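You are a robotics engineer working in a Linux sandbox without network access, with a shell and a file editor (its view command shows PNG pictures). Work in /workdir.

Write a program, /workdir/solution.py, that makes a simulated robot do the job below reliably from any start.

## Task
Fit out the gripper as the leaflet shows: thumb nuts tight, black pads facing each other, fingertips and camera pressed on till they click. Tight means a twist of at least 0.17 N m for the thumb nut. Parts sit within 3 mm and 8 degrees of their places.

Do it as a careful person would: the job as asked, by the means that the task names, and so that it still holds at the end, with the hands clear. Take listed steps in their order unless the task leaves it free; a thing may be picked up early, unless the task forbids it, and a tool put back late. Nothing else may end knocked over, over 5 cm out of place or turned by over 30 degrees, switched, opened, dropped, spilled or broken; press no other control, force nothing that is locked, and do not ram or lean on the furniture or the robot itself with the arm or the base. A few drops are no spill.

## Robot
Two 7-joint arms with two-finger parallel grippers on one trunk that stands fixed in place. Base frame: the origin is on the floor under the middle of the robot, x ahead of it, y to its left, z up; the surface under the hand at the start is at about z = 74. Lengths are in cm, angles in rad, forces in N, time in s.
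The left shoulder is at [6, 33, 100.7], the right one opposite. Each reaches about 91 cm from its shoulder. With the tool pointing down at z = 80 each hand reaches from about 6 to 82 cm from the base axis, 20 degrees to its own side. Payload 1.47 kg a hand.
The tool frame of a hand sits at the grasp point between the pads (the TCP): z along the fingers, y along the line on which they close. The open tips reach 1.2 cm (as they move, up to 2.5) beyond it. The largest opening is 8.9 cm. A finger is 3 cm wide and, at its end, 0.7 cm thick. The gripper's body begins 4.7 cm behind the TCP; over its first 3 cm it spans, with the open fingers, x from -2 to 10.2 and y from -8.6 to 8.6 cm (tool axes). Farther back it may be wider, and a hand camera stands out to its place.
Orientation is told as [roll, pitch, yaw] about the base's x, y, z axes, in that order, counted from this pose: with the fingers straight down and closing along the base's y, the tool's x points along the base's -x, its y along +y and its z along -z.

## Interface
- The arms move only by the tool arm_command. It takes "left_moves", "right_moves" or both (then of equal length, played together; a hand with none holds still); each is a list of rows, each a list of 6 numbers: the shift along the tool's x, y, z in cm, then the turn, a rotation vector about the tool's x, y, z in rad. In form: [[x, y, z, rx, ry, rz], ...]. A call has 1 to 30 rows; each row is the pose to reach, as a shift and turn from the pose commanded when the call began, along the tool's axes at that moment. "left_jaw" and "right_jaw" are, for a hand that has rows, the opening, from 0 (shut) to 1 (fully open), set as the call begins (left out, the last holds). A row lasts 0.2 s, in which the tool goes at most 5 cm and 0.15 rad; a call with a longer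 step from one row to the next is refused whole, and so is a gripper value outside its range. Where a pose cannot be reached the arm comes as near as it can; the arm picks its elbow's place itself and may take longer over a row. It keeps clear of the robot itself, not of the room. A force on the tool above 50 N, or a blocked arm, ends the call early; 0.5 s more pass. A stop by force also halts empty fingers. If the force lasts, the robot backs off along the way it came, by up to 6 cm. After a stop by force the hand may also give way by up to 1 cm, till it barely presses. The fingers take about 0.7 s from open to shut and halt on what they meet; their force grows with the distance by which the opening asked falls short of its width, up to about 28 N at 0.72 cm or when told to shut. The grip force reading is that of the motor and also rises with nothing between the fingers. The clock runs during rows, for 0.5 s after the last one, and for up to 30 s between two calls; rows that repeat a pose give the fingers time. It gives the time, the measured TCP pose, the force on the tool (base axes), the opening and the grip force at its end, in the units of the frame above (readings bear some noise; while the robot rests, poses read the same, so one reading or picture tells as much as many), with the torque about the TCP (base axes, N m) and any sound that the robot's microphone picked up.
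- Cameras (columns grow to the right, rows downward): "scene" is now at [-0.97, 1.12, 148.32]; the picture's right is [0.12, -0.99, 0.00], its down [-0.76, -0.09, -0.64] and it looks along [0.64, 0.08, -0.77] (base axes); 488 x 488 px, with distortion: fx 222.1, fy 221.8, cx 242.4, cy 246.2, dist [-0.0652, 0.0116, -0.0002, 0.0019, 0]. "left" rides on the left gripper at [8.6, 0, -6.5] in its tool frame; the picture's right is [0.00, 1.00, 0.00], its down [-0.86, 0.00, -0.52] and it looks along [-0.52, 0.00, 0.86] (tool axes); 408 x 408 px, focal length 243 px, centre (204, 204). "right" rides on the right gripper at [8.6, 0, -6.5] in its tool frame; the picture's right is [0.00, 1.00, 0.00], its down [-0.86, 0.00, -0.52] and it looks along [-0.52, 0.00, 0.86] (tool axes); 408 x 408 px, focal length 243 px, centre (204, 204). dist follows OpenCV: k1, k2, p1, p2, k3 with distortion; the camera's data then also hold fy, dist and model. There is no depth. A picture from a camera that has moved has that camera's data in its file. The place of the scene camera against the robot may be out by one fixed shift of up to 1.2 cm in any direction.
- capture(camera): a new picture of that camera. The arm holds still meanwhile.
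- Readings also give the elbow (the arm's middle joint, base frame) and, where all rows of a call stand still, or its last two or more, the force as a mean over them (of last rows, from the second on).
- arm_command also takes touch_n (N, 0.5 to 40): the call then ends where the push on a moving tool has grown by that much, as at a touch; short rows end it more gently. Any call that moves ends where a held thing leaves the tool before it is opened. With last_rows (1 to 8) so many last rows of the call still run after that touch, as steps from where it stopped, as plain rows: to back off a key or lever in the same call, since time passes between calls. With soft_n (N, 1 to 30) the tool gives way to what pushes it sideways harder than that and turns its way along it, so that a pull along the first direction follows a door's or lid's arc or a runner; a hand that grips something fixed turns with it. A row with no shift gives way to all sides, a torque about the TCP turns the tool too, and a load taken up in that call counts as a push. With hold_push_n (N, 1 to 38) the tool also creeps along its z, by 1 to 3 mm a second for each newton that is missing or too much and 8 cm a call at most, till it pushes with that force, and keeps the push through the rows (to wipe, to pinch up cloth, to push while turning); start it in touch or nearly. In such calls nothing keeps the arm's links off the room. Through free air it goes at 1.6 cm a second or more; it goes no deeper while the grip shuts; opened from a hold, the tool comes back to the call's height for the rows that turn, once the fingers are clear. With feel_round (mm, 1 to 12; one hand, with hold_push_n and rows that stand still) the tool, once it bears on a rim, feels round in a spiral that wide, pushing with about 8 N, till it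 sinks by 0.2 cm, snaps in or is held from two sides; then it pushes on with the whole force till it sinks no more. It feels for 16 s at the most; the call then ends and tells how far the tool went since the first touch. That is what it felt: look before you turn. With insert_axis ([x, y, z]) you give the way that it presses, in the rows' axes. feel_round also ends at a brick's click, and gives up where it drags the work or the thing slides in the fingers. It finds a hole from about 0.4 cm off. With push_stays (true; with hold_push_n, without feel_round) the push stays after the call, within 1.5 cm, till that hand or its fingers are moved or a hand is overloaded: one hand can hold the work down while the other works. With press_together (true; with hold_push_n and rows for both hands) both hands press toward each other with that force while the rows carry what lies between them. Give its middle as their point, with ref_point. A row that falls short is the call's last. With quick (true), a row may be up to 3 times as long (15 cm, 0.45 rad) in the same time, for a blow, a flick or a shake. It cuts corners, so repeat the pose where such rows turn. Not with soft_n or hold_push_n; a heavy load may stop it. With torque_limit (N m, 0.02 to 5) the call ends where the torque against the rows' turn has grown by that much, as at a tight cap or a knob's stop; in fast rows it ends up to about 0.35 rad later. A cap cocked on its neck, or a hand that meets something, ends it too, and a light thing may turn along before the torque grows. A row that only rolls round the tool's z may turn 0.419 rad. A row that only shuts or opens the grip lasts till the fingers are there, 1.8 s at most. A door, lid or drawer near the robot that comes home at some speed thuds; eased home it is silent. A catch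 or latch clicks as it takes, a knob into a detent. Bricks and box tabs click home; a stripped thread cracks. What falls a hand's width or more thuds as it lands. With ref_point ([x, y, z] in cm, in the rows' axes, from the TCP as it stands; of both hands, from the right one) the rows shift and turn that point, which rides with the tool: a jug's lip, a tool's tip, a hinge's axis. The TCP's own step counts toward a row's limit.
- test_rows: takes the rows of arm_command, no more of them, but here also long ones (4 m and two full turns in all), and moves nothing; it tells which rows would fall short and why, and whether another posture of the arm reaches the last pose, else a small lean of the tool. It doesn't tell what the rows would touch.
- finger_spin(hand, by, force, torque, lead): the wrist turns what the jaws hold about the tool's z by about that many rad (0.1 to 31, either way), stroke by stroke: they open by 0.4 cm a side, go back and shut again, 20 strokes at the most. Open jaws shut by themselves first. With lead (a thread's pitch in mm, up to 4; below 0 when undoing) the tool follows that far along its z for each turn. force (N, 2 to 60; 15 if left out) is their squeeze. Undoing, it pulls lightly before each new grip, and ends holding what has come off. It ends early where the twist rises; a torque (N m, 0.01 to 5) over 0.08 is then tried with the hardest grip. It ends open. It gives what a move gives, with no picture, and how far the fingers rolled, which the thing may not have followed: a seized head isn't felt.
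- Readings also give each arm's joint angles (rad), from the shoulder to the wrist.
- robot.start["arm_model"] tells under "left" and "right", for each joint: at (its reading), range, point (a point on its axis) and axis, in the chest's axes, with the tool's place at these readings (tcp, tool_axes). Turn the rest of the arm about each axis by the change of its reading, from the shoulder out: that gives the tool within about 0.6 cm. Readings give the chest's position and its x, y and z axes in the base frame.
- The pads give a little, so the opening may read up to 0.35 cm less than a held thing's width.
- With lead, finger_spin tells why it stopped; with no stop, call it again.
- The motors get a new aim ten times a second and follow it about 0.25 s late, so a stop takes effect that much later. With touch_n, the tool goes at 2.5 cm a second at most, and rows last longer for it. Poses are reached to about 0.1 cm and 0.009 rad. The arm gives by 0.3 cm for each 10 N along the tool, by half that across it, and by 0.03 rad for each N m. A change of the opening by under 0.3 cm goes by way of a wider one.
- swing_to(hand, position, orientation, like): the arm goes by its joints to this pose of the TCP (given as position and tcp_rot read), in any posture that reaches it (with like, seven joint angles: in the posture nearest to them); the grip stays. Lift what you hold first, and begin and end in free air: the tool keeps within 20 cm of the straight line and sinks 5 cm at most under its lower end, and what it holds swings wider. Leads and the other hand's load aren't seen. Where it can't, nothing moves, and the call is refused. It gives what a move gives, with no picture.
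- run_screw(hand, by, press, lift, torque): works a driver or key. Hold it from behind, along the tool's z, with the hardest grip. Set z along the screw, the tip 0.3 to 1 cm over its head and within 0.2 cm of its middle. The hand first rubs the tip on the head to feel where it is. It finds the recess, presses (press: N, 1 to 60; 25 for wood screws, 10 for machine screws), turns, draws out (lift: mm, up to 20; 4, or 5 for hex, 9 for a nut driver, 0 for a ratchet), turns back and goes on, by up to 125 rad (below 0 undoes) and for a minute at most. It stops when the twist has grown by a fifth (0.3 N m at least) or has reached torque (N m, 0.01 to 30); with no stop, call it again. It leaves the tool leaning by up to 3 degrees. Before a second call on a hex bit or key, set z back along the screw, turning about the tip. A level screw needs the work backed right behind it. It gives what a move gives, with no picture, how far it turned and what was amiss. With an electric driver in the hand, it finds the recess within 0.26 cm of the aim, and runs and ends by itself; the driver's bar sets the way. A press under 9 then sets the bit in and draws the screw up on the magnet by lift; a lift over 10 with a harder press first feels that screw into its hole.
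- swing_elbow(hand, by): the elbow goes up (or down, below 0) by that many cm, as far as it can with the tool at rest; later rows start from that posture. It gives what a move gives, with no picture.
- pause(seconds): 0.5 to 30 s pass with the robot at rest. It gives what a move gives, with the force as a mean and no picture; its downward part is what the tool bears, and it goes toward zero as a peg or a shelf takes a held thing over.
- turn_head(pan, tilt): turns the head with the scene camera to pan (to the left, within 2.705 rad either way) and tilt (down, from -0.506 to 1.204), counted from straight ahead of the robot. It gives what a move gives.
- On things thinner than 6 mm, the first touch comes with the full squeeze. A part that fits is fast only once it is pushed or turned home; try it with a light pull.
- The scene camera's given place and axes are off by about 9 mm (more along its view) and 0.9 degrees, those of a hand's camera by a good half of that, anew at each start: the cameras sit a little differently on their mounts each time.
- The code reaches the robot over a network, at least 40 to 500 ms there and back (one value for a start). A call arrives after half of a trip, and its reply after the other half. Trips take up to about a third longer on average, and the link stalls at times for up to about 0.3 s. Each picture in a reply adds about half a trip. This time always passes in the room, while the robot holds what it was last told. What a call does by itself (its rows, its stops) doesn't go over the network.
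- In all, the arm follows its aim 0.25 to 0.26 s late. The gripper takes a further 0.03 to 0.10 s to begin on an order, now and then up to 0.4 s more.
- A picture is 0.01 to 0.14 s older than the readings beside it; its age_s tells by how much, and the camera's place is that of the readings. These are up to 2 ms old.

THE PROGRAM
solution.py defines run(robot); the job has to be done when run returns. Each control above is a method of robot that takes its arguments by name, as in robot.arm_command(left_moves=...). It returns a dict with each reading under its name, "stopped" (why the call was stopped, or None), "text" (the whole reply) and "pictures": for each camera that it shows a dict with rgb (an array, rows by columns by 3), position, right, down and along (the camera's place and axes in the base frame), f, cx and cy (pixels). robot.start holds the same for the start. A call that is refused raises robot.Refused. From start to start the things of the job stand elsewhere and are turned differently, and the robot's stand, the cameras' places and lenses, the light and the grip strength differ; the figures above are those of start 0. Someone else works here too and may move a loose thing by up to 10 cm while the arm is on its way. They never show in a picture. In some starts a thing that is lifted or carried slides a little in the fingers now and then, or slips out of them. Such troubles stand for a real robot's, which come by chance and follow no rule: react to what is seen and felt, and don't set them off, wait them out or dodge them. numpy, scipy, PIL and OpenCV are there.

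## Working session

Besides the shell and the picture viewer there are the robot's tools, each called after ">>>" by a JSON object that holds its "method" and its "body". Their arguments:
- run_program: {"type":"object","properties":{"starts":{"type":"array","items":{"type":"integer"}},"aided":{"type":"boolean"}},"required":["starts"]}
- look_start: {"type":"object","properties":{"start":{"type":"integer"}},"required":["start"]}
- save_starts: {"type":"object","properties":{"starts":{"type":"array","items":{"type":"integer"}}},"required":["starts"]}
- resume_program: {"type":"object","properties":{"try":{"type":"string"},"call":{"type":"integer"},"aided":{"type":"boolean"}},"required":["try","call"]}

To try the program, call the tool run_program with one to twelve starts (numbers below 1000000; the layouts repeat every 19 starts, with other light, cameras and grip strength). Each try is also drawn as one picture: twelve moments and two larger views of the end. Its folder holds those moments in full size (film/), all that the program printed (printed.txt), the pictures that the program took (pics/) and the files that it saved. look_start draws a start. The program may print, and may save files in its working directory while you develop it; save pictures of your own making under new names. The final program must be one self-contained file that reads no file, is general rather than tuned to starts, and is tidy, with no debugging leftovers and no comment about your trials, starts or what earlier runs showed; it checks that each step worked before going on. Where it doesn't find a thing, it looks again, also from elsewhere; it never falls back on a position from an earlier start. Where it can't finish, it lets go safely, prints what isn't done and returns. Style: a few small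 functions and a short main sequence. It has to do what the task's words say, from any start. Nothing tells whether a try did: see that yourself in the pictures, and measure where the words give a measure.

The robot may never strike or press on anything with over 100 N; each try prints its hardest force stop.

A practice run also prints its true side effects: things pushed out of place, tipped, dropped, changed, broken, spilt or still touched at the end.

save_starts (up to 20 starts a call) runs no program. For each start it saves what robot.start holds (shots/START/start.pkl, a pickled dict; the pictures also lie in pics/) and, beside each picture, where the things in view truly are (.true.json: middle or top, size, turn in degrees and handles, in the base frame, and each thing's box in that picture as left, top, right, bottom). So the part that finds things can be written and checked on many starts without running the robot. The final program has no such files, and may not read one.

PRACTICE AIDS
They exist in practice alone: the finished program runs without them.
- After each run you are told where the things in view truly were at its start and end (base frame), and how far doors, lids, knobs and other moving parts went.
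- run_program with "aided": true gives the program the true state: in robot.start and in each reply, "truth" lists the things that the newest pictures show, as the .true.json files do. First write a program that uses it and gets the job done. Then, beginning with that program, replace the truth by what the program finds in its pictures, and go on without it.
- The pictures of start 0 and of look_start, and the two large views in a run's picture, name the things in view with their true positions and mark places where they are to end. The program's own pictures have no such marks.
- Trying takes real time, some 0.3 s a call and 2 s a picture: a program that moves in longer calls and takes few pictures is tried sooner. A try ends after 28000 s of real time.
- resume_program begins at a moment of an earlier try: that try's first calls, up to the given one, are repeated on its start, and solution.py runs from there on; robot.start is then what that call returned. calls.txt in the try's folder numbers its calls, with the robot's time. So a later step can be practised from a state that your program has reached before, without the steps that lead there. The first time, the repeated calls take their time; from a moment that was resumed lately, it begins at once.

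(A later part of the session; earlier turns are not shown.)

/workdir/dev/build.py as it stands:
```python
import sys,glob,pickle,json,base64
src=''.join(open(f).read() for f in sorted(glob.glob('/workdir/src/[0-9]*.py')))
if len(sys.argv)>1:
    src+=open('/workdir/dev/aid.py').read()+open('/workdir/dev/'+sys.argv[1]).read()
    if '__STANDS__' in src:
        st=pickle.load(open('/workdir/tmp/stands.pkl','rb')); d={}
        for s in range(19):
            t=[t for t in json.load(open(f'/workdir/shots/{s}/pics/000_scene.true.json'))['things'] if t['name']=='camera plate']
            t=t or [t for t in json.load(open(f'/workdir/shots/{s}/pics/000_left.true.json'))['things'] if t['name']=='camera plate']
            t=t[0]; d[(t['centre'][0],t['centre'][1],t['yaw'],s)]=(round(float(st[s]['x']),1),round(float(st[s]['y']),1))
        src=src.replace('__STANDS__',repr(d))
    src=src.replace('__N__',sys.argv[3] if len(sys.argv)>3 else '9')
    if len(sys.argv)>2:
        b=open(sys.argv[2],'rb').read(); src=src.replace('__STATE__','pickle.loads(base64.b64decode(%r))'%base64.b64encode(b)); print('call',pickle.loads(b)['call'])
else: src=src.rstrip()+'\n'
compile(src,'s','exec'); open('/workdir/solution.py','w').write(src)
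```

```bash
cd /workdir; cat src/1_geo.py src/2_parts.py src/3_arm.py
```

```text
"""Fits out the gripper on its stand: plate, body, fingers, thumb nuts, fingertips and wrist camera.

Things are found by matching their shapes to the pictures of the hand cameras. Lengths are in cm.
"""
import collections
import contextlib
import copy
import functools
import itertools

import cv2
import numpy as np
from scipy.spatial.transform import Rotation

UP = np.array([0.0, 0.0, 1.0])


class Trouble(Exception):
    """A step did not work, and may be tried again."""


class Stuck(Exception):
    """The job cannot be finished."""


# ---------------------------------------------------------------- geometry

def pose(p=(0, 0, 0), turn=(0, 0, 0)):
    """4x4 pose from a position and a rotation vector."""
    T = np.eye(4)
    T[:3, :3] = cv2.Rodrigues(np.asarray(turn, float))[0]
    T[:3, 3] = p
    return T


def flat(x, y, z, yaw=0.0):
    return pose((x, y, z), (0, 0, yaw))


def inv(T):
    return np.linalg.inv(T)


def apply(T, points):
    return np.asarray(points) @ np.swapaxes(T[..., :3, :3], -1, -2) + (T[:3, 3] if T.ndim == 2 else T[:, None, :3, 3])


def raised(T, height):
    return pose(UP * height) @ T


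def nudged(T, step):
    """The pose shifted and turned about its own origin, along the base's axes."""
    return pose(T[:3, 3] + step[:3], step[3:]) @ pose(-T[:3, 3]) @ T


def turn_of(T):
    return Rotation.from_matrix(T[:3, :3]).as_rotvec()


def yaw_of(T):
    return np.arctan2(T[1, 0], T[0, 0])


def apart(A, B):
    """Distance and angle between two poses."""
    return np.linalg.norm(A[:3, 3] - B[:3, 3]), np.linalg.norm(turn_of(A @ inv(B)))


def wrap(angle):
    return (angle + np.pi) % (2 * np.pi) - np.pi


def unit(v):
    return v / (np.linalg.norm(v, axis=-1, keepdims=True) + 1e-12)


def grid(*axes):
    return np.stack(np.meshgrid(*axes, indexing="ij"), -1).reshape(-1, len(axes))


def spaced(lo, hi, gap):
    return np.linspace(lo, hi, int(np.ceil((hi - lo) / gap)) + 1)


class Box:
    def __init__(self, x, y, z, paint=None, bevel=0.0):
        self.lo, self.hi = np.array([x, y, z], float).T
        self.paint, self.bevel = paint, bevel

    def distance(self, P):
        q = np.maximum(self.lo - P, P - self.hi)
        return np.linalg.norm(np.maximum(q, 0), axis=-1) + np.minimum(q.max(-1), 0)

    def hides(self, P, eye, shrink):
        ray = eye - P + 1e-9
        a, b = (self.lo + shrink - P) / ray, (self.hi - shrink - P) / ray
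        near, far = np.minimum(a, b).max(-1), np.maximum(a, b).min(-1)
        return (near < far) & (far > 0) & (near < 1) & (self.hi - self.lo > 2 * shrink).all()

    def skin(self, gap):
        P = grid(*[spaced(a, b, gap) for a, b in zip(self.lo, self.hi)])
        return P[self.distance(P) > -1e-6]

    def edges(self, eye, gap):
        r = self.bevel
        for k in range(3):
            i, j = (k + 1) % 3, (k + 2) % 3
            n = int((self.hi[k] - self.lo[k] - 2 * r) / gap + 0.37)
            for si, sj in itertools.product((-1, 1), repeat=2):
                corner = np.zeros(3)
                corner[i] = self.hi[i] if si > 0 else self.lo[i]
                corner[j] = self.hi[j] if sj > 0 else self.lo[j]
                facing = int(si * (eye[i] - corner[i]) > 0) + int(sj * (eye[j] - corner[j]) > 0)
                if n < 1 or facing == 0 or (facing == 2 and r > 0.15):
                    continue
                out, side = np.zeros((2, 3))
                out[[i, j]] = si, sj
                side[[i, j]] = (si, sj) if facing == 2 else (corner[j] - eye[j], eye[i] - corner[i])
                P = np.tile(corner + r * (unit(side) * np.sign(side @ out) - out), (n, 1))
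                P[:, k] = self.lo[k] + r + (np.arange(n) + 0.5) / n * (self.hi[k] - self.lo[k] - 2 * r)
                yield P, np.tile(np.eye(3)[k], (n, 1))


class Rod:
    """Upright cylinder; with no height it is a ring on a face."""

    def __init__(self, x, y, r, z, paint=None, bevel=0.0):
        self.lo, self.hi = np.array([x - r, y - r, z[0]], float), np.array([x + r, y + r, z[1]], float)
        self.xy, self.r, self.paint, self.bevel = np.array([x, y], float), r, paint, bevel

    def distance(self, P):
        q = np.stack([np.linalg.norm(P[..., :2] - self.xy, axis=-1) - self.r,
                      np.maximum(self.lo[2] - P[..., 2], P[..., 2] - self.hi[2])], -1)
        return np.linalg.norm(np.maximum(q, 0), axis=-1) + np.minimum(q.max(-1), 0)

    def hides(self, P, eye, shrink):
        ray = eye - P + 1e-9
        a, b = (self.lo[2] + shrink - P[:, 2]) / ray[:, 2], (self.hi[2] - shrink - P[:, 2]) / ray[:, 2]
        near, far = np.maximum(np.minimum(a, b), 0), np.minimum(np.maximum(a, b), 1)
        off = P[:, :2] - self.xy
        t = np.clip(-(off * ray[:, :2]).sum(1) / (ray[:, :2] ** 2).sum(1), near, far)
        miss = np.linalg.norm(off + t[:, None] * ray[:, :2], axis=1)
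        return (near < far) & (miss < self.r - shrink) & (self.hi[2] - self.lo[2] > 2 * shrink)

    def skin(self, gap):
        r, a, z = grid(spaced(0, self.r, gap)[1:], spaced(0, 2 * np.pi, min(1.6, gap / self.r))[1:],
                       spaced(self.lo[2], self.hi[2], gap)).T
        P = np.c_[self.xy[0] + r * np.cos(a), self.xy[1] + r * np.sin(a), z]
        return P[self.distance(P) > -1e-6]

    def edges(self, eye, gap):
        n = max(6, int(2 * np.pi * self.r / gap))
        a = np.arange(n) * 2 * np.pi / n
        out = np.c_[np.cos(a), np.sin(a), np.zeros(n)]
        along = np.c_[-np.sin(a), np.cos(a), np.zeros(n)]
        height = self.hi[2] - self.lo[2]
        for z, up in [(self.hi[2], 1), (self.lo[2], -1)][:2 if height else 1]:
            P = np.r_[self.xy, z] + self.r * out
            if self.bevel:
                both = out + UP * up
                side = unit(np.cross(along, eye - P))
                side *= np.sign((side * both).sum(1))[:, None]
                crease = (((eye - P) * out).sum(1) > 0) & (up * (eye[2] - z) > 0)
                side[crease] = unit(both[crease])
                P += self.bevel * (side - both)
            yield P, along
        n = int((height - 2 * self.bevel) / gap + 0.37)
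        away = eye[:2] - self.xy
        if n > 0 and np.linalg.norm(away) > self.r:
            for sign in (-1, 1):
                a = np.arctan2(away[1], away[0]) + sign * np.arccos(self.r / np.linalg.norm(away))
                P = np.tile(np.r_[self.xy + self.r * np.array([np.cos(a), np.sin(a)]), 0], (n, 1))
                P[:, 2] = self.lo[2] + self.bevel + (np.arange(n) + 0.5) / n * (height - 2 * self.bevel)
                yield P, np.tile(UP, (n, 1))


def hidden(solids, P, eye, margin=None):
    out = np.zeros(len(P), bool)
    for s in solids:
        out |= s.hides(P, eye, 0.02 + 0.45 * s.bevel if margin is None else -margin)
    return out


# ---------------------------------------------------------------- the things of the job

QUARTER = np.pi / 2


class Kind:
    """The shape of a thing, standing upright on z = 0, and how it is held and fitted.

    marks, sockets: outlines on its upper faces and on its underside; symmetry: equal looks per full turn;
    grips: (middle, axis along which the jaws close, width, cost); engage: how far it sinks over its pins;
    sides, backs: quarter turns about x and y in which it can lie, and from which one or two moves right it;
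    steady: the tilt from which it settles by itself.
    """

    def __init__(self, name, solids, marks=(), sockets=(), symmetry=1, grips=(), engage=0.0,
                 upright=(0, 0), sides=(), backs=(), steady=0.25):
        self.name, self.solids, self.marks, self.sockets = name, solids, list(marks), list(sockets)
        self.grips, self.engage, self.steady = grips, engage, steady
        self.twins = np.array([flat(0, 0, 0, 2 * np.pi * k / symmetry) for k in range(symmetry)])
        lo, hi = np.min([s.lo for s in solids], 0), np.max([s.hi for s in solids], 0)
        self.bounds = Box(*zip(lo, hi))
        self.middle, self.radius = (lo + hi) / 2, np.linalg.norm(hi - lo) / 2
        self.skin = np.vstack([s.skin(max(0.7, self.radius / 8)) for s in solids])
        turns = [pose(turn=(x * QUARTER, y * QUARTER, 0)) for x, y in (upright, *sides, *backs)]
        self.rests = np.array([self.resting(T) for T in turns])
        self.moves = np.array([0] + [1] * len(sides) + [2] * len(backs))

    def lowest(self, T):
        return apply(T, self.skin)[:, 2].min()

    def resting(self, T):
        """The thing turned like this, with its middle over the origin and its lowest point at z = 0."""
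        return pose(-np.r_[apply(T, self.middle)[:2], self.lowest(T)]) @ T

    def nearest_rest(self, T):
        """The number of the rest that is nearest to this pose, and that rest as this pose would come to it."""
        rests = self.rests[:, None] @ self.twins
        k, twin = np.unravel_index((rests[..., 2, :3] @ T[2, :3]).argmax(), rests.shape[:2])
        return k, rests[k, twin]

    def settled(self, T, floor):
        rest = self.nearest_rest(T)[1]
        return flat(*apply(T, self.middle)[:2], floor, yaw_of(T @ inv(rest))) @ rest

    def moves_to_right(self, T):
        return self.moves[self.nearest_rest(T)[0]]

    def turned(self, poses, T):
        """The angles between these poses and T, leaving out turns that change nothing."""
        traces = np.einsum("...ij,kij->...k", poses[..., :3, :3], (T @ self.twins)[:, :3, :3])
        return np.arccos(np.clip((traces.max(-1) - 1) / 2, -1, 1))

    def distance(self, P):
        return np.min([s.distance(P) for s in self.solids], 0)

    def spots(self):
        """Points spread evenly over the painted faces, the faces' normals and their paints."""
        P = np.random.default_rng(0).uniform(self.bounds.lo - 0.1, self.bounds.hi + 0.1, (200000, 3))
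        P = P[np.abs(self.distance(P) - 0.05) < 0.05]
        paints = np.array([s.paint or "" for s in self.solids])[np.argmin([s.distance(P) for s in self.solids], 0)]
        P, paints = P[paints != ""][:400], paints[paints != ""][:400]
        normals = unit(np.stack([self.distance(P + d) - self.distance(P - d) for d in 0.001 * np.eye(3)], 1))
        return P - 0.07 * normals, normals, paints

    def outline(self, eye, gap):
        """Points on the edges that can be seen from the eye, and the edges' directions."""
        points, tangents = [np.zeros((0, 3))], [np.zeros((0, 3))]
        for s in [s for s in self.solids if s.paint] + self.marks + (self.sockets if eye[2] < -2 else []):
            found = list(s.edges(eye, gap))
            if found:
                P, D = np.vstack([f[0] for f in found]), np.vstack([f[1] for f in found])
                free = np.ones(len(P), bool)
                for other in self.solids:
                    if other is not s and s.paint and other.paint == s.paint:
                        free &= other.distance(P) > 0.03 + s.bevel
                points.append(P[free])
                tangents.append(D[free])
        P, D = np.vstack(points), np.vstack(tangents)
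        keep = ~hidden(self.solids, P, eye)
        return P[keep], D[keep]


class Thing:
    def __init__(self, kind, T, fixed=False):
        self.kind, self.T, self.fixed, self.shifted = kind, T, fixed, False

    @property
    def middle(self):
        return apply(self.T, self.kind.middle)


def both_sides(make):
    return [solid for s in (-1, 1) for solid in make(s)]


STAND = Kind("stand",
             [Box((-9.49, 4.98), (-8.99, 8.99), (0, 0.92), "slate"), Rod(0, 0, 3.6, (0.9, 1.58), "steel"),
              Rod(0, 0, 2.4, (1.58, 3)), Rod(0, 0, 3.16, (3, 4), "steel", 0.1),
              Rod(-6.6, 0, 0.9, (0.9, 4), "steel", 0.1)]
             + both_sides(lambda s: [Rod(0, 1.7 * s, 0.39, (3.7, 6.1), "steel", 0.2)]))
LEAFLET = Kind("leaflet", [Box((0, 0.1), (-21, 21), (0, 30.3), "paper"), Box((0.1, 0.4), (-21, 21), (0, 30.3)),
                           Box((0.3, 7), (-20.5, 20.5), (6, 30)), Box((7, 16), (-20.5, 20.5), (10, 20))],
               upright=(0, 1 / 3))
WALL = Kind("wall", [Box((-150, 150), (-20, 0), (-80, 120))])
REST = Kind("plate rest",
            [Box((-2.9, 2.9), (-0.8, 0.8), (0, 0.6), "wood")]
            + both_sides(lambda s: [Box(sorted((2.9 * s, 4.1 * s)), (-4, 4), (0, 1.4), "wood")]), symmetry=2)
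PLATE = Kind("camera plate",
             [Box((-8.8, 2.8), (-2.8, 2.8), (0, 0.69), "red"),
              Box((-7.17, -6.03), (-0.57, 0.57), (0.4, 1.62), "steel", 0.09)],
             marks=both_sides(lambda s: [Rod(0, 1.7 * s, 0.42, (0.69, 0.69))]),
             sockets=both_sides(lambda s: [Rod(0, 1.7 * s, 0.42, (0, 0))]),
             grips=[((x, 0, 0.5), 1, 5.6, cost) for x, cost in ((-1.5, 0), (0, 0.3), (-3, 0.5), (-5, 2), (-7, 4))],
             engage=2.1, sides=[(0, 1.933)], steady=1.1)
BODY = Kind("gripper body",
            [Box((-2.47, 2.47), (-7.97, 7.97), (1.75, 5.7), "blue", 0.42), Box((-2.3, 2.3), (-3, 3), (0, 1.75)),
             Box((-0.62, 0.62), (-3, 3), (5, 6.2), "steel")]
            + both_sides(lambda s: [Box((-1.4, 1.4), sorted((2.41 * s, 7.5 * s)), (5.3, 6.7), "black", 0.06),
                                    Rod(0, 3.7 * s, 0.3, (6.3, 7.7), "steel", 0.15),
                                    Rod(0, 6.3 * s, 0.29, (6.3, 8.33), "steel", 0.15)]),
            symmetry=2, grips=[((0, 0, 4.2), 0, 5.0, 0), ((0, 0, 3.25), 2, 6.45, 2)],
            engage=1.4, sides=[(1, 0)], backs=[(0, 1)], steady=0.05)
FINGER = Kind("gripper finger",
              [Box((-3.11, 2.2), (-1.1, 1.1), (0, 0.79), "steel", 0.03),
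               Box((1.93, 3.08), (-1.1, 1.1), (0, 5.87), "steel", 0.03),
               Box((2.22, 2.78), (-0.7, 0.7), (5.6, 7.31), "steel", 0.07)],
              marks=[Rod(x, 0, 0.305, (0.79, 0.79)) for x in (0.7, -1.9)],
              grips=[((2.5, 0, 4.6), 0, 1.2, 0), ((2.5, 0, 3.0), 1, 2.2, 3), ((2.5, 0, 4.6), 1, 2.2, 4),
                     ((-1, 0, 0.4), 2, 0.8, 4)],
              engage=1.6, sides=[(1, 0), (-1, 0), (0, 1), (0, -1.436)], steady=0.15)
NUT = Kind("thumb nut", [Rod(0, 0, 1.2, (0.45, 1.41), "brass", 0.08), Rod(0, 0, 0.75, (0, 0.45))],
           marks=[Rod(0, 0, 0.28, (1.41, 1.41))], sockets=[Rod(0, 0, 0.75, (0, 0.45)), Rod(0, 0, 0.28, (0, 0))],
           symmetry=24, grips=[((0, 0, 0.95), 1, 2.4, 0), ((0, 0, 0.7), 2, 1.4, 2)],
           engage=0.8, sides=[(0, 1)], backs=[(2, 0)], steady=0.35)
TIP = Kind("fingertip",
           [Box((-0.81, 0.81), (-1.29, 1.29), (0, 2.81), "orange", 0.09),
            Box((0.6, 1.08), (-1.19, 1.19), (0.37, 2.72), "black", 0.07)],
           sockets=[Box((-0.33, 0.33), (-0.75, 0.75), (0, 0))],
           grips=[((0, 0, 1.8), 1, 2.6, 0), ((0.15, 0, 1.8), 0, 1.9, 0.5), ((0, 0, 1.4), 2, 2.8, 2)],
           engage=1.4, sides=[(1, 0), (-1, 0), (0, 1), (0, -1)], backs=[(2, 0)])
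CAMERA = Kind("wrist camera",
              [Box((-1.5, 1.5), (-2.2, 2.2), (0, 2.85), "shell", 0.28),
               Box((-1.13, 1.13), (-1.93, 1.93), (2.7, 2.86), "black")],
              sockets=[Box((-0.6, 0.6), (-0.6, 0.6), (0, 0))],
              symmetry=2, grips=[((0, 0, 1.7), 1, 4.4, 0), ((0, 0, 1.7), 0, 3.0, 0), ((0, 0, 1.4), 2, 2.85, 2)],
              engage=0.9, sides=[(1, 0), (0, 1)], backs=[(2, 0)])


# ---------------------------------------------------------------- the arm and its hand

DOWN = np.diag([-1.0, 1.0, -1.0, 1.0])
OPEN = 8.89
UPPER_ARM, FOREARM, FOREARM_BEND = 29.77, 35.12, 0.2226
WRIST_OFFSET, WRIST_LENGTH, ROLL_LIMIT = 7.6, 24.7, 2.8
MOUNT = np.array([[0, -0.8567, -0.5158, 8.6], [1, 0, 0, 0], [0, -0.5158, 0.8567, -6.5], [0, 0, 0, 1]])
PALM = [Box((-2.2, 2.4), (-5.1, 5.1), (-9, -4.7)), Box((-3.6, 3.6), (-5, 5), (-15.5, -9)),
        Box((-5.8, -3), (-1.8, 1.8), (-12.3, -8.2)), Box((7.6, 11.3), (-1.5, 1.5), (-10.2, -6.4)),
        Box((3, 8), (-0.7, 0.7), (-13, -8.7)), Rod(0, 0, 5.4, (-19, -15.5)), Rod(0, 0, 4, (-30, -19))]
PALM_SKIN = np.vstack([s.skin(gap) for s, gap in zip(PALM, (1.3, 1.9, 1.3, 1.3, 1.7, 2.7, 4))])
PALM_CORNERS = np.vstack([s.skin(12) for s in PALM])


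def finger_end(width):
    """How far the fingers reach beyond the TCP at this opening."""
    return 5.5 * np.sqrt(1 - ((width / 2 - 0.9) / 5.5) ** 2) - 2.99


def jaw_solids(width):
    end, w = finger_end(width), width / 2
    steps = [(0.85, 0, 2), (1.3, 2, 4), (2.6, 4, 5), (3.6, 5, 8)]
    return both_sides(lambda s: [Box((-1.6, 1.6), sorted((s * w, s * (w + t))), (end - b, end - a))
                                 for t, a, b in steps]) + [Box((-2, 2.5), (-8.6, 8.6), (-14, -4.7))]


def hand_skin(width):
    """Points on the hand, in the tool frame, and the berth that each of them needs."""
    back = np.array([0, 0.5, 1, 1.5, 2, 2.6, 3.2, 3.9, 4.6, 5.4, 6.2, 7.2])
    thick = np.interp(back, [0, 4, 6.2, 7.2], [0.72, 2.0, 3.3, 5.1])
    P = np.array([(x, s * min(width / 2 + k * t, 8.6), finger_end(width) - d) for d, t in zip(back, thick)
                  for x in np.linspace(-1.55, 1.55, 6 if d < 2 else 4) for k in (0, 1) for s in (-1, 1)])
    berth = np.r_[0.1 + 0.05 * (finger_end(width) - P[:, 2]), np.interp(-PALM_SKIN[:, 2], [5, 30], [0.7, 2])]
    return np.vstack([P, PALM_SKIN]), berth


def tool_pose(p, spin, lean=(0, 0)):
    """Tool pointing down, spun about the vertical, then leant by a level rotation vector."""
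    return pose(p, (*lean, 0)) @ pose(turn=(0, 0, spin)) @ DOWN


def spin_and_lean(T):
    axis = np.cross(-UP, T[:3, 2])
    lean = unit(axis) * np.arctan2(np.linalg.norm(axis), -T[2, 2])
    return yaw_of(pose(turn=-lean) @ T @ DOWN), lean[:2]


class Hand:
    """One arm: its readings, its kinematics and the calls that move it."""

    def __init__(self, robot, name):
        self.robot, self.name, self.model = robot, name, robot.start["arm_model"][name]
        self.side = 1 if name == "left" else -1
        self.shoulder, self.home = np.array([6, 33 * self.side, 100.7]), (35, 33 * self.side, 102)
        self.mount, self.offsets, self.clicks = MOUNT, [], 0
        self.held = self.hold = self.grip = self.table_tint = None
        self.read(robot.start)
        self.aim = self.at

    def listen(self, reply):
        """Counts the clips that were heard to take, less those heard to come loose."""
        heard = reply.get("heard") or ""
        self.clicks += heard.count("snap") - heard.count("pop")
        return reply

    def read(self, reply):
        self.reply = self.listen(reply)
        turn = Rotation.from_euler("xyz", reply[self.name + "_tcp_rot"]).as_rotvec()
        self.at = pose(reply[self.name + "_position"], turn) @ DOWN
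        self.width = reply[self.name + "_gripper_width"]
        self.force = np.array(reply[self.name + "_force"])
        self.joints = np.array(reply[self.name + "_joint angles"])
        self.roll = self.side * self.joints[6]

    def posture(self, T):
        """For tool poses, with the elbow up: the reach to spare, the last joint's angle, the forearm's ends."""
        axis = T[..., :3, 2]
        root = T[..., :3, 3] - WRIST_LENGTH * axis - self.shoulder
        fore = unit(root * [1, 1, 0])
        for _ in range(4):
            out = unit(fore - (fore * axis).sum(-1, keepdims=True) * axis)
            wrist = root - WRIST_OFFSET * out
            span = np.linalg.norm(wrist, axis=-1)
            bend = np.arccos(np.clip((span ** 2 + FOREARM ** 2 - UPPER_ARM ** 2) / (2 * span * FOREARM), -1, 1))
            rise = (np.arcsin(wrist[..., 2] / span) - bend + FOREARM_BEND)[..., None]
            fore = unit(wrist * [1, 1, 0]) * np.cos(rise) + np.sin(rise) * UP
        roll = np.arctan2((T[..., :3, 1] * out).sum(-1), (T[..., :3, 0] * out).sum(-1))
        flex = np.abs((fore * axis).sum(-1))
        spare = np.minimum(np.minimum(UPPER_ARM + FOREARM - span, span - 24), 40 * (0.93 - flex))
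        wrist = wrist + self.shoulder
        return spare, roll, wrist, wrist - FOREARM * fore + 6.5 * unit(np.cross(fore, UP))

    def strain(self, T):
        """The cost of holding these poses; infinite where the arm cannot."""
        spare, roll, wrist, _ = self.posture(T)
        lean, across = np.arccos(np.clip(-T[..., 2, 2], -1, 1)), -self.side * wrist[..., 1]
        cost = 4 * lean + 1.5 * np.maximum(4 - spare, 0) + 2 * np.maximum(np.abs(roll) - 2, 0) + 0.2 * np.abs(roll)
        return np.where((spare > 0.8) & (np.abs(roll) < ROLL_LIMIT) & (lean < 1.3) & (across < 17), cost, np.inf)

    def line(self, A, B, step=4.0, turn_step=0.125):
        """Poses from A to B, spinning the way round that the last joint allows."""
        (spin_a, lean_a), (spin_b, lean_b) = spin_and_lean(A), spin_and_lean(B)
        roll = self.posture(B)[1] - (self.roll if A is self.aim else self.posture(A)[1])
        spin = roll + wrap(spin_b - spin_a - roll)
        turn = np.hypot(spin, np.linalg.norm(lean_b - lean_a))
        n = int(max(np.linalg.norm(B[:3, 3] - A[:3, 3]) / step, turn / turn_step)) + 1
        return [tool_pose(A[:3, 3] + t * (B[:3, 3] - A[:3, 3]), spin_a + t * spin, lean_a + t * (lean_b - lean_a))
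                for t in np.arange(1, n + 1) / n]

    def send(self, poses, width=None, **options):
        """One call through these poses; tells whether it ran to its end."""
        steps = [inv(self.aim) @ T for T in poses]
        options[self.name + "_moves"] = [np.r_[S[:3, 3], turn_of(S)].tolist() for S in steps]
        if width is not None:
            options[self.name + "_jaw"] = float(np.clip(width / OPEN, 0, 1))
        try:
            self.read(self.robot.arm_command(**options))
        except self.robot.Refused as refusal:
            raise Trouble(f"a move was refused ({refusal})") from refusal
        whole = not self.reply["stopped"] and "out of reach" not in self.reply["text"]
        off, turned = apart(self.at, poses[-1])
        astray = (off > 0.3 or turned > 0.02) and np.linalg.norm(self.force) < 2.5
        self.aim = poses[-1] if whole and not astray else self.at
        return whole

    def slide(self, T, step=2.0, **options):
        """A short straight move; tells whether it got there."""
        return self.send(self.line(self.aim, T, step)[:30], **options)

    def go(self, T, step, **options):
        """A long straight move that keeps the elbow in its place; tells whether it got there."""
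        poses = self.line(self.aim, T, step)
        while poses:
            if self.steady_rows(poses) < min(len(poses), 6):
                self.tuck_elbow()
            n = max(2, self.steady_rows(poses))
            if not self.send(poses[:n], **options):
                return False
            poses = poses[n:]
        return True

    def jacobian(self, joints):
        T, points, axes = np.eye(4), [], []
        for point, axis, turn in zip(self.model["point"], self.model["axis"], joints - self.model["at"]):
            points.append(apply(T, point))
            axes.append(T[:3, :3] @ axis)
            T = T @ pose(point, np.multiply(axis, turn)) @ inv(pose(point))
        return np.c_[np.cross(axes, apply(T, self.model["tcp"]) - np.array(points)), axes].T

    def swivel(self, joints, T):
        """How far the elbow has swung from its place: straight up, or on the right a little in from the wall."""
        wrist, elbow = (p[:2] - self.shoulder[:2] for p in self.posture(T)[2:])
        inward = np.clip((5 - elbow @ unit(wrist)) / 15, -0.4, 0.7) if self.name == "right" else 0
        return joints[2] - joints[0] + np.arctan2(wrist[1], wrist[0]) - inward

    def steady_rows(self, poses):
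        """Through how many of these poses the arm can go before its elbow has wandered too far."""
        joints, last = self.joints, self.aim
        for n, T in enumerate(poses[:25]):
            twist = np.r_[T[:3, 3] - last[:3, 3], turn_of(T @ inv(last))]
            joints, last = joints + np.linalg.pinv(self.jacobian(joints)) @ twist, T
            if abs(self.swivel(joints, T)) > 0.6:
                return n
        return n + 1

    def tuck_elbow(self):
        """Swings the elbow back to its place, a little at a time so that the tool stays where it is."""
        for _ in range(4):
            joints = self.joints
            for _ in range(25):
                step, swivel = 0.02 * np.linalg.svd(self.jacobian(joints))[2][-1], self.swivel(joints, self.aim)
                after = joints - step * np.sign((self.swivel(joints + step, self.aim) - swivel) * swivel)
                if abs(swivel) < 0.03 or abs(after[6]) > max(2.98, abs(joints[6])):
                    break
                joints = after
            if np.linalg.norm(joints - self.joints) < 0.15:
                return
            angles = Rotation.from_matrix((self.aim @ DOWN)[:3, :3]).as_euler("xyz")
            with contextlib.suppress(self.robot.Refused):
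                self.read(self.robot.swing_to(hand=self.name, position=self.aim[:3, 3].tolist(),
                                              orientation=angles.tolist(), like=joints.tolist()))
                if self.reply["stopped"]:
                    self.aim = self.at
                    raise Trouble(f"the {self.name} arm was stopped")

    def jaws(self, width):
        self.send([self.aim], width)

    def capture(self):
        """Takes a picture at rest."""
        self.send([self.aim])
        view = View(self, self.listen(self.robot.capture(camera=self.name))["pictures"][self.name])
        self.offsets.append(self.at[:3, 3] - (view.given @ inv(MOUNT))[:3, 3])
        return view
```

```bash
cd /workdir; cat src/6_plan.py; cat dev/full.py dev/aid.py dev/sm.sh
```

```text
# ---------------------------------------------------------------- planning

PARKED = Kind("parked hand", [Rod(0, 0, 10.5, (-2, 45))])
CLUTTER = Kind("room for unseen things", [Box((20, 120), (-80, 80), (0, 8.5))])
BACK_OFF, SWEEP = 6.5, 6
Plan = collections.namedtuple("Plan", "cost thing hand start grasp width slack goal turn")


def clearance(world, hand, poses, width, things, load=None):
    """For each tool pose, the room left round the hand, the arm and the load (points in the tool frame)."""
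    poses = np.asarray(poses)
    skin, berth = hand_skin(width)
    if load is not None:
        skin, berth = np.vstack([skin, load]), np.r_[berth, np.zeros(len(load))]
    wrist, elbow = hand.posture(poses)[2:]
    P = np.concatenate([apply(poses, skin), np.linspace(wrist, elbow, 4, axis=1)], 1)
    berth = np.r_[berth, 7, 7, 6, 5]
    room = np.minimum(P[..., 2] - world.table - berth, 3)
    for thing in things + world.walls + [Thing(PARKED, pose(h.home)) for h in world.hands if h is not hand]:
        Q = apply(inv(thing.T), P.reshape(-1, 3)).reshape(P.shape)
        near = thing.kind.bounds.distance(Q) - berth < room
        if near.any():
            gap = np.min([s.distance(Q[near]) for s in thing.kind.solids], 0)
            room[near] = np.minimum(room[near], gap - np.broadcast_to(berth, near.shape)[near])
    return room.min(1)


@functools.lru_cache(None)
def grasps(kind, rough):
    """Tool poses in the thing's frame, with the width between the pads and a cost.

    Rough ones, good enough for shifting it, may also be shallow, canted or across its height.
    """
    ways, found = list(itertools.product((1.5, 1.1, 0.7, 0.25), (0, -0.7, 0.7), [0])), []
    if rough:
        ways += itertools.product((0.5, 0), (0, -0.35, 0.35, -1, 1), [0])
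        ways += itertools.product((1.1, 0.25), [0], (-0.3, -0.18, 0.18, 0.3))
    for (middle, axis, width, cost), sign in itertools.product([g for g in kind.grips if rough or g[1] < 2], (-1, 1)):
        for angle, (depth, aside, cant) in itertools.product(np.radians(np.arange(-180, 180, 10)), ways):
            y = sign * np.eye(3)[axis]
            z = pose(turn=y * angle)[:3, :3] @ np.eye(3)[axis - 1]
            G = pose(middle)
            G[:3, :3] = np.c_[np.cross(y, z), y, z]
            G = G @ pose(turn=(cant, 0, 0)) @ pose((-aside, 0, depth - finger_end(width)))
            weak = abs(aside) + 1.2 * (1.5 - depth) + 6 * max(0.25 - depth, 0) + 30 * abs(cant)
            found.append((G, width + 3 * abs(cant), cost + weak))
    return [np.array(column) for column in zip(*found)]


def backed(T, distance):
    return T @ pose((0, 0, -distance))


def cost_of(plan):
    return plan.cost if plan else np.inf


def end_strain(world, hand, T, widths):
    """The strain of tool poses: more near those that have failed, infinite where the hand would meet the table."""
    finger = (T[..., 2, 3] + finger_end(widths) * T[..., 2, 2] - 1.55 * np.abs(T[..., 2, 0])
              - (widths / 2 + 0.9) * np.abs(T[..., 2, 1]))
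    palm = T[..., 2, 3] + (T[..., 2, :3] @ PALM_CORNERS.T).min(-1)
    clear = (finger > world.table + 0.1) & (palm > world.table + 0.8) & (T[..., 2, 2] < 0)
    strain, T = np.full(clear.shape, np.inf), T[clear]
    strain[clear] = hand.strain(T) + sum(2 * (np.linalg.norm((T - F) * [1, 1, 1, 0.15], axis=(1, 2)) < 0.6)
                                         for F in world.failed)
    return strain


def room_to_grip(world, hand, thing, place, grasp, width, slack):
    """The room for gripping, or letting go of, the thing at this place, and for lifting or lowering it."""
    others, T = world.others(thing), place @ grasp
    way_in = [backed(T, d) for d in (0, 1.5, 3, 4.5, BACK_OFF)]
    way_up = [raised(T, h) for h in (0, 1.5, 3.2)]
    if not np.isfinite(hand.strain(np.array(way_in + way_up))).all():
        return -1.0
    room = clearance(world, hand, way_in, width + slack, others + [Thing(thing.kind, place)]).min()
    return min(room, clearance(world, hand, way_up, width, others).min()) if room > 0 else room


def strokes(goal, turn):
    """The poses that a thing at the goal passes when it is turned clockwise by this much."""
    return goal @ np.array([flat(0, 0, 0, -angle) for angle in spaced(0, turn, 0.41)])


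def ranked_grasps(world, hand, ends, G, widths, costs):
    """The grasps that this hand can hold at both ends: least cost, number, hand, strains at each end's places."""

    def strains(places, able):
        return np.array([end_strain(world, hand, T[:, None] @ G[able], widths[able]).max(0) for T in places])

    able = np.flatnonzero(np.isfinite(strains(ends[0], slice(None)).min(0)))
    at_start, at_goal = strains(ends[0], able), 1.5 * strains(ends[1], able)
    total = costs[able] + (hand is not world.busy) + at_start.min(0) + at_goal.min(0)
    return [(total[i], able[i], hand, (at_start[:, i], at_goal[:, i])) for i in np.flatnonzero(np.isfinite(total))]


def plan_move(world, thing, goals, turn=0.0, rough=False):
    """The hand and grasp that take the thing to one of the goals, and can turn it there; None if none does."""
    G, widths, costs = grasps(thing.kind, rough)
    ends = [(thing.T @ thing.kind.twins)[:, None], [strokes(goal, turn) for goal in goals]]
    ranked = [r for hand in world.hands for r in ranked_grasps(world, hand, ends, G, widths, costs)]

    def roomy(places, strain):
        for k in np.argsort(strain)[:min(8, np.isfinite(strain).sum())]:
            if all(room_to_grip(world, hand, thing, T, G[i], widths[i], slack) > 0 for T in places[k]):
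                return strain[k] - strain.min(), places[k][0]
        return None

    best = None
    for least, i, hand, strains in sorted(ranked, key=lambda r: r[:2])[:600]:
        if least > cost_of(best) - 0.3:
            break
        for slack in (1.8, 0.9):
            start = roomy(ends[0], strains[0])
            goal = start and roomy(ends[1], strains[1])
            if goal:
                cost = least + start[0] + goal[0] + 1.5 * (slack < 1)
                best = min(best, Plan(cost, thing, hand, start[1], G[i], widths[i], slack, goal[1], turn), key=cost_of)
                break
    return best


def plan_fitting(world, thing, seat):
    """The plan that takes the thing straight to its seat, or None. A nut needs room for strokes there."""
    if thing.kind.moves_to_right(thing.T):
        return None
    turns = (1.2, 0.8) if thing.kind is NUT else (0,)
    plans = [plan_move(world, thing, seat @ thing.kind.twins, turn) for turn in turns]
    return min(plans, key=lambda plan: plan.cost - 4 * plan.turn if plan else np.inf)


def free_spots(world, thing):
    """Two places on the table, one on either side, that are clear and within easy reach."""
    P = grid(np.arange(36, 66, 2.0), np.arange(-36, 38, 2.0), [world.table + 0.5])
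    room = [t.kind.distance(apply(inv(t.T), P)) for t in world.others(thing) + world.walls]
    room += [[cv2.pointPolygonTest(world.outline, p[:2].tolist(), True) - 1 for p in P]]
    room = np.minimum(np.min(room, 0) - thing.kind.radius, 8)
    merits = [room - 0.15 * np.linalg.norm(P[:, :2] - (48, y), axis=1) for y in (-12, 12)]
    return [P[m.argmax(), :2] for m in merits]


def tilted(kind, rests, angle):
    """These rests, tilted each way and a little off the floor."""
    tilts = [pose(turn=angle * np.array(axis)) for axis in ((1, 0, 0), (-1, 0, 0), (0, 1, 0), (0, -1, 0))]
    return [raised(kind.resting(tilt @ rest), 0.3) for rest in rests for tilt in tilts]


def shift_goals(world, thing, seat):
    """Yields sets of goals on free spots, the most helpful first, and whether rough grasps will do for them."""
    kind, moves, spots = thing.kind, thing.kind.moves_to_right(thing.T), free_spots(world, thing)
    yaws, upright, sides = np.radians(np.arange(-180, 180, 20)), kind.rests[:1], kind.rests[kind.moves == 1]

    def goals(rests, yaws):
        return [flat(*p, world.table, yaw) @ rest for p in spots for yaw in yaws for rest in rests]

    yield goals(upright, yaw_of(seat) + yaws[7:12]), False
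    yield goals(upright, yaws), moves > 0
    if moves:
        yield goals(tilted(kind, upright, kind.steady), yaws), True
    if moves > 1:
        for rests in (sides, tilted(kind, sides, kind.steady)):
            yield [T for T in goals(rests, yaws) if T[0, 2] < -0.3], True
    as_it_lies = [kind.nearest_rest(thing.T)[1]]
    yield goals(tilted(kind, as_it_lies, 0.8) if moves and thing.shifted else as_it_lies, yaws), True


def plan_shift(world, thing, seat):
    """The plan that sets the thing down on a free spot, as nearly as it can in the way that it will sit."""
    plans = (plan_move(world, thing, goals, rough=rough) for goals, rough in shift_goals(world, thing, seat))
    return next(filter(None, plans), None)


def open_ways(world, thing):
    """Level directions in which the thing can slide, and the cost of the place that each of them leads to."""
    P = apply(thing.T, thing.kind.skin) + 0.3 * UP
    for angle in np.radians(np.arange(0, 360, 20)):
        way = np.array([np.cos(angle), np.sin(angle), 0])
        swept, end = np.vstack([P + d * way for d in range(1, SWEEP)]), (thing.middle + SWEEP * way)[:2]
        if all(t.kind.distance(apply(inv(t.T), swept)).min() > -0.1 for t in world.others(thing)):
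            yield way, np.linalg.norm(end - (50, 0)) - 2.5 * min(np.linalg.norm(end - world.fitted[0].T[:2, 3]), 14)


def plan_sweep(world, thing):
    """A hand, and the ends of a stroke of its shut fingers that pushes the thing into the open; or None."""
    P, others, found = apply(thing.T, thing.kind.skin), world.others(thing), []
    turns = np.array([backed(tool_pose((0, 0, 0), spin, lean * np.array([np.cos(to), np.sin(to)])), finger_end(0))
                      for spin, to, lean in grid(spaced(0, 5.5, 0.8), spaced(0, 5.8, 0.55), spaced(0.1, 1.25, 0.3))])
    turns[:, 2, 3] += P[:, 2].min() + 0.3 + np.abs(turns[:, 2, :2]) @ (1.55, 0.72)
    for (way, cost), hand in itertools.product(open_ways(world, thing), world.hands):
        for aside, behind in grid(thing.kind.radius * np.array([-0.6, 0, 0.6]), (1.1, 2.0)):
            along, across = ((P - thing.middle) @ np.array([way, np.cross(UP, way)]).T).T
            rear = along[np.abs(across - aside) < 1.2].min(initial=SWEEP)
            starts = pose((thing.middle + (rear - behind) * way + aside * np.cross(UP, way)) * [1, 1, 0]) @ turns
            total = 0.4 * cost + abs(aside) + end_strain(world, hand, starts, 0)
            starts, total = starts[np.isfinite(total)], total[np.isfinite(total)]
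            free = clearance(world, hand, starts, 0, world.things) > 0 if len(starts) else []
            found += [(c, hand, T, way * behind, way) for c, T in zip(total[free], starts[free])]
    for length in (SWEEP, SWEEP / 3):
        for _, hand, start, lead, way in sorted(found, key=lambda f: f[0])[:1500]:
            way_in = np.array([backed(start, d) for d in (1.5, 3, 4.5, BACK_OFF)])
            stroke = np.array([pose(t * (lead + length * way)) @ start for t in spaced(0, 1, 0.15)])
            if (np.isfinite(hand.strain(np.r_[way_in, stroke])).all()
                    and clearance(world, hand, way_in, 0, world.things).min() > 0
                    and clearance(world, hand, stroke, 0, others).min() > 0):
                return hand, start, stroke[-1]
    return None


def route(world, hand, B, width):
    """Via poses on which the hand and its load get to B without touching anything."""
    A, things = hand.aim, world.others(hand.held)
    load = apply(inv(hand.hold), hand.held.kind.skin) if hand.held else None
    room_a, room_b = clearance(world, hand, [A, B], width, things, load)

    def free(a, b):
        poses = np.array(hand.line(a, b, 1.5, 0.08))
        spare, roll = hand.posture(poses)[:2]
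        from_a, from_b = (np.linalg.norm(poses[:, :3, 3] - T[:3, 3], axis=1) for T in (A, B))
        need = np.minimum(np.minimum(room_a + 0.1 * from_a, room_b + 0.1 * from_b) - 0.15, margin)
        return (spare.min() > min(0.3, spare[0] - 0.1) and np.abs(roll).max() < max(2.95, abs(roll[0]) + 0.01)
                and (clearance(world, hand, poses, width, things, load) > need).all())

    def stations(T):
        inward = unit((hand.shoulder - T[:3, 3]) * [1, 1, 0])
        vias = [pose(UP * rise + inward * pull) @ T for rise, pull in grid((0, 3, 6, 10, 14, 19, 25), (0, 7, 15, 25))]
        vias += [tool_pose(via[:3, 3], spin_and_lean(T)[0]) for via in vias[9::4]]
        return [T] + [via for via in vias[1:] if free(T, via)]

    for margin in (1.2, 0.4, -0.3):
        if free(A, B):
            return [B]
        pairs = itertools.product(stations(A), stations(B))
        for a, b in sorted(pairs, key=lambda p: apart(A, p[0])[0] + apart(*p)[0] + apart(p[1], B)[0])[:300]:
            if free(a, b):
                return [T for T, end in ((a, A), (b, B)) if T is not end] + [B]
    raise Trouble(f"the {hand.name} hand has no free way")


def viewpoints(world, hand, point, distance):
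    """Tool poses from which the camera looks at the point, and the cost of each."""
    poses = []
    for spin, pitch in grid(np.radians(np.arange(-180, 180, 15)), np.linspace(-0.6, 0.4, 6)):
        T = pose(turn=UP * spin) @ pose(turn=(0, pitch, 0)) @ DOWN
        T[:3, 3] = point - apply(T @ MOUNT, (0, 0, distance))
        poses.append(T)
    poses = np.array(poses)
    cost = hand.strain(poses)
    poses, cost = poses[np.isfinite(cost)], cost[np.isfinite(cost)]
    things = world.things + [Thing(CLUTTER, flat(0, 0, world.table))]
    free = clearance(world, hand, poses, OPEN, things) > 1.3 if len(poses) else []
    return poses[free], cost[free]


_run=run
def run(robot):
    try: _run(Spy(robot))
    finally: save_all(); log('END')
# ---- dev only
import pickle, base64, time as _time
np.set_printoptions(suppress=True,precision=3,linewidth=200)
KINDS={k.name:k for k in (STAND,LEAFLET,WALL,REST,PLATE,BODY,FINGER,NUT,TIP,CAMERA)}
def from_truth(t):
    k=KINDS.get(t['name']); c=np.array(t['centre']); yaw=np.radians(t['yaw'])
    if k is None: return None
    yaw+={PLATE:np.pi/2,BODY:np.pi/2,REST:np.pi/2,FINGER:np.pi,TIP:np.pi,CAMERA:np.pi/2,NUT:0}[k]
    T=flat(*c,yaw)@pose(-k.middle)
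    if t['tilt']==0 and abs(t['foot_top_z'][0]-74)<.15: T[2,3]=74
    return Thing(k,T)
def show(T): return f"{T[:3,3]} {turn_of(T)}"
def dump(world,tag):
    allt=world.things+world.lost
    st=dict(arm_model={h.name:h.model for h in world.hands},table=world.table,outline=world.outline,walls=[t.T for t in world.walls],fitted=[allt.index(t) for t in world.fitted],nlost=len(world.lost),busy=world.busy and world.busy.name,things=[(t.kind.name,t.T,t.fixed,{k:v for k,v in t.__dict__.items() if k not in('kind','T','fixed','views')}) for t in allt],
      hands=[dict(clicks=h.clicks,mount=h.mount,offsets=h.offsets,aim=h.aim,at=h.at,width=h.width,hold=h.hold,grip=h.grip,tint=h.table_tint,joints=h.joints,held=allt.index(h.held) if h.held else None) for h in world.hands],call=CALLS[0])
    pickle.dump(st,open(f'state_{tag}.pkl','wb'))
def restore(robot,st):
    w=World(robot); w.table=st['table']; w.things=[]
    for n,T,f,extra in st['things']:
        t=Thing(KINDS[n],T,f); t.__dict__.update(extra); w.things.append(t)
    for h,s in zip(w.hands,st['hands']):
        h.mount,h.offsets,h.aim,h.hold=s['mount'],s['offsets'],s['aim'],s['hold']; h.held=None if s['held'] is None else w.things[s['held']]
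        h.grip,h.table_tint,h.clicks=s.get('grip'),s.get('tint'),s.get('clicks',0)
        if h.name==st['busy']: w.busy=h
        if isinstance(robot,globals().get('Kin',())): robot.T[h.name]=h.at=h.aim; h.width=s['width']; h.roll=h.posture(h.aim)[1]
    if 'walls' in st:
        w.outline=st['outline']; w.walls=[Thing(WALL,T) for T in st['walls']]; w.fitted=[w.things[i] for i in st['fitted']]
        n=len(w.things)-st['nlost']; w.things,w.lost=w.things[:n],w.things[n:]
    CALLS[0]=st['call']
    return w
CALLS=[0]; LOG=[]; NOW=[0]; _log=open('log.txt','w'); _print=print
def log(*a): _print(f'{CALLS[0]:4d} {NOW[0]:4.0f}',*a,file=_log,flush=True)
def print(*a): log('PRINT',*a)
class Spy:
    def __init__(s,robot,st=None):
        s.r=robot; s.start=dict(robot.start)
        if st: s.start.setdefault('arm_model',st['arm_model'])
        s.Refused=robot.Refused
    def __getattr__(s,n):
        f=getattr(s.r,n)
        def g(**k):
            try: r=f(**k)
            except s.Refused as e: log('REFUSED',n,e); raise
            CALLS[0]+=1; NOW[0]=r.get('time',NOW[0])
            LOG.append((n,k,{a:b for a,b in r.items() if a not in('pictures',)}))
            extra=[l for l in r['text'].split('\n') if not l.startswith(('time','left_','right_','chest','head pan','taken','truth','left joints','right joints')) and l.strip()]
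            txt=' | '.join(extra).replace("the commanded pose now lies on the row's line, as far along as the tool got",'').replace('the force on the tool changed by as much as was asked','touch').replace('the commanded pose is now the measured one','').replace('stopped in ','')
            h='left' if 'left_moves' in k else 'right'
            if r['stopped'] or extra: log(f'   {n[:6]}:',txt[:260] or r['stopped'],'F',r.get(h+'_force'),'Tz',r.get(h+'_torque',[0]*3)[2],'w',r.get(h+'_gripper_width'))
            return r
        return g
_capture=Hand.capture
VIEWLOG=[]
def capture(self):
    v=_capture(self); v.call=CALLS[0]; v.width=self.width; v.index=len(VIEWLOG)
    VIEWLOG.append(dict(call=v.call,hand=self.name,width=self.width,at=self.at,aim=self.aim,given=v.given,f=v.f,centre=v.centre))
    return v
Hand.capture=capture; KEEP=[False]
def describe(p): return f"cost {p.cost:.1f} {p.hand.name} w{p.width:.1f}+{p.slack} turn {p.turn} from {p.thing.middle.round(1)} G{p.grasp[:3,3].round(1)} pick {np.degrees(spin_and_lean(p.start@p.grasp)[0]):.0f}/{np.degrees(np.linalg.norm(spin_and_lean(p.start@p.grasp)[1])):.0f} place {np.degrees(spin_and_lean(p.goal@p.grasp)[0]):.0f}/{np.degrees(np.linalg.norm(spin_and_lean(p.goal@p.grasp)[1])):.0f}" +f' rest {p.thing.kind.nearest_rest(p.start)[0]}>{p.thing.kind.nearest_rest(p.goal)[0]} to {apply(p.goal,p.thing.kind.middle).round(1)} z{p.goal[:3,2].round(1)}' if p else 'NO PLAN'
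FITS=[]; SHARES=[]
def after(name,f):
    old=globals()[name]
    def g(*a,**k):
        T0=[x.T for x in a if isinstance(x,Thing)]; SHARES.clear() if name in('see_hold','sits_at') else 0
        H0=a[1].hold if name=='see_hold' else None
        r=old(*a,**k); f(r,H0 if name=='see_hold' else T0,*a,**k); return r
    globals()[name]=g
def before(name,f):
    old=globals()[name]
    def g(*a,**k): f(*a,**k); return old(*a,**k)
    globals()[name]=g
def delta(A,B): return f"{(B[:3,3]-A[:3,3]).round(2)} {turn_of(B@inv(A)).round(3)}"
def keep(tag,thing,views,others): FITS.append(dict(tag=tag,call=CALLS[0],kind=thing.kind.name,T=thing.T,views=[(getattr(v,'index',-1),v.camera,v.tool) for v in views],others=[(t.kind.name,t.T) for t in others if t is not thing])); return f'#{len(FITS)-1}'
def _fit(r,T0,thing,views,spread,others=(),*a,**k):
    SHARES.append(round(float(r),2))
    if spread is ON_PINS: log('   support',keep('support',thing,views,others),f'q={r:.2f}',delta(T0[0],thing.T))
    if spread is SEATED: log('     seat',keep('seat',thing,views,others),f'q={r:.2f}',show(thing.T))
after('fit',_fit)
def lie(t): return f'{t.middle.round(1)} rest {t.kind.nearest_rest(t.T)[0]} z{t.T[:3,2].round(2)} x{t.T[:3,0].round(2)}'
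after('find',lambda r,T0,s,*a,**k: log('  find',s.kind.name,len(s.evidence),f'fl {s.floor:.1f} {r[0]:.2f}',r[1] and keep('find',r[1],[e[0] for e in s.evidence],s.known)+' '+lie(r[1])))
after('refit',lambda r,T0,s,T: log('   refit',keep('refit',r[1],[e[0] for e in s.evidence],s.known),f'{r[0]:.2f}',delta(T,r[1].T)))
after('calibrate',lambda r,T0,h,st,v: log('  cal',f'{r:.2f}',show(st.T)))
after('see_hold',lambda r,H0,w,h: log('   hold',keep('hold',h.held,[r[0]],w.things),'q',SHARES[0],max(SHARES),'moved',delta(inv(H0),inv(h.hold)),'w',h.width))
after('sits_at',lambda r,T0,w,h,t,goal: log('  seated' if r else '  PRINT not at its seat',show(goal)))
after('insert',lambda r,T0,w,p,*a: log('  inserted',delta(r,p.hand.at@inv(p.hand.hold))))
after('tighten',lambda r,T0,*a: log('  tight',r))
before('grip',lambda w,p: log(' pick',p.thing.kind.name,describe(p)))
before('shift',lambda w,t,s: print('shift',t.kind.name))
before('let_go',lambda h,o: log('  let go F',h.force,'w',h.width))
import resource
def save_all():
    if CALLS[0]<150 or len(LOG)%7==0: log('  mem',resource.getrusage(resource.RUSAGE_SELF).ru_maxrss//1024,'cpu',round(_time.process_time()))
    pickle.dump(FITS,open('fits.pkl','wb')); pickle.dump(VIEWLOG,open('views.pkl','wb')); pickle.dump(LOG,open('log.pkl','wb'))
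def checkpoint(w,*a):
    h=w.busy or w.hands[0]; h.send([h.aim]); dump(w,CALLS[0]); log('== state',len(w.fitted),*[x.name for x in a if isinstance(x,Kind)]); save_all()
for _n in ('fit_part','clear_the_way'): before(_n,checkpoint)
before('find_lost',lambda w: checkpoint(w) if w.lost else 0)
WORLD=[None]; SAID=set()
before('persist',lambda w,*a: WORLD.__setitem__(0,w))
def _truth(v):
    w=WORLD[0]; tr=LOG[-1][2].get('truth')
    if not w or not tr: return
    for t in tr:
        k=KINDS.get(t['name'])
        if k is None or not k.grips and k is not REST: continue
        mids=[apply(h.at@inv(h.hold),k.middle) for h in w.hands if h.held and h.held.kind is k]+[x.middle for x in w.things if x.kind is k]
        d=min([np.linalg.norm(m-t['centre']) for m in mids]+[99]); key=(t['name'],tuple(np.round(t['centre'])))
        if d>.4 and key not in SAID: SAID.add(key); log('  TRUTH',t['name'],t['centre'],'yaw',t['yaw'],'tilt',t['tilt'],f'off {d:.1f}')
_cap2=Hand.capture
def _cap3(self):
    v=_cap2(self); _truth(v); return v
Hand.capture=_cap3
#!/bin/bash
# sm.sh run-glob : short story of the runs
for r in /workdir/runs/$1; do echo "=== $(basename $r)"; grep -E "PRINT|left the tool|DROP|END|REFUSED|out of reach|seated|Error${2:+|$2}" $r/log.txt | grep -v "for practice" | sed -e 's/PRINT //; s/Trying again: the /! /; s/seated .*/seated/; s/  */ /g' | cut -c1-${W:-150} | awk '{k=$0; sub(/^ *[0-9]+ +[0-9]+/,"",k); if(k!=p) print; p=k}'; tail -3 $r/printed.txt | cut -c1-200; done
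```

```bash
cd /workdir; cp -r src tmp/src_v6; python3 dev/build.py full.py; wc -l solution.py
```

```text
1778 solution.py
```

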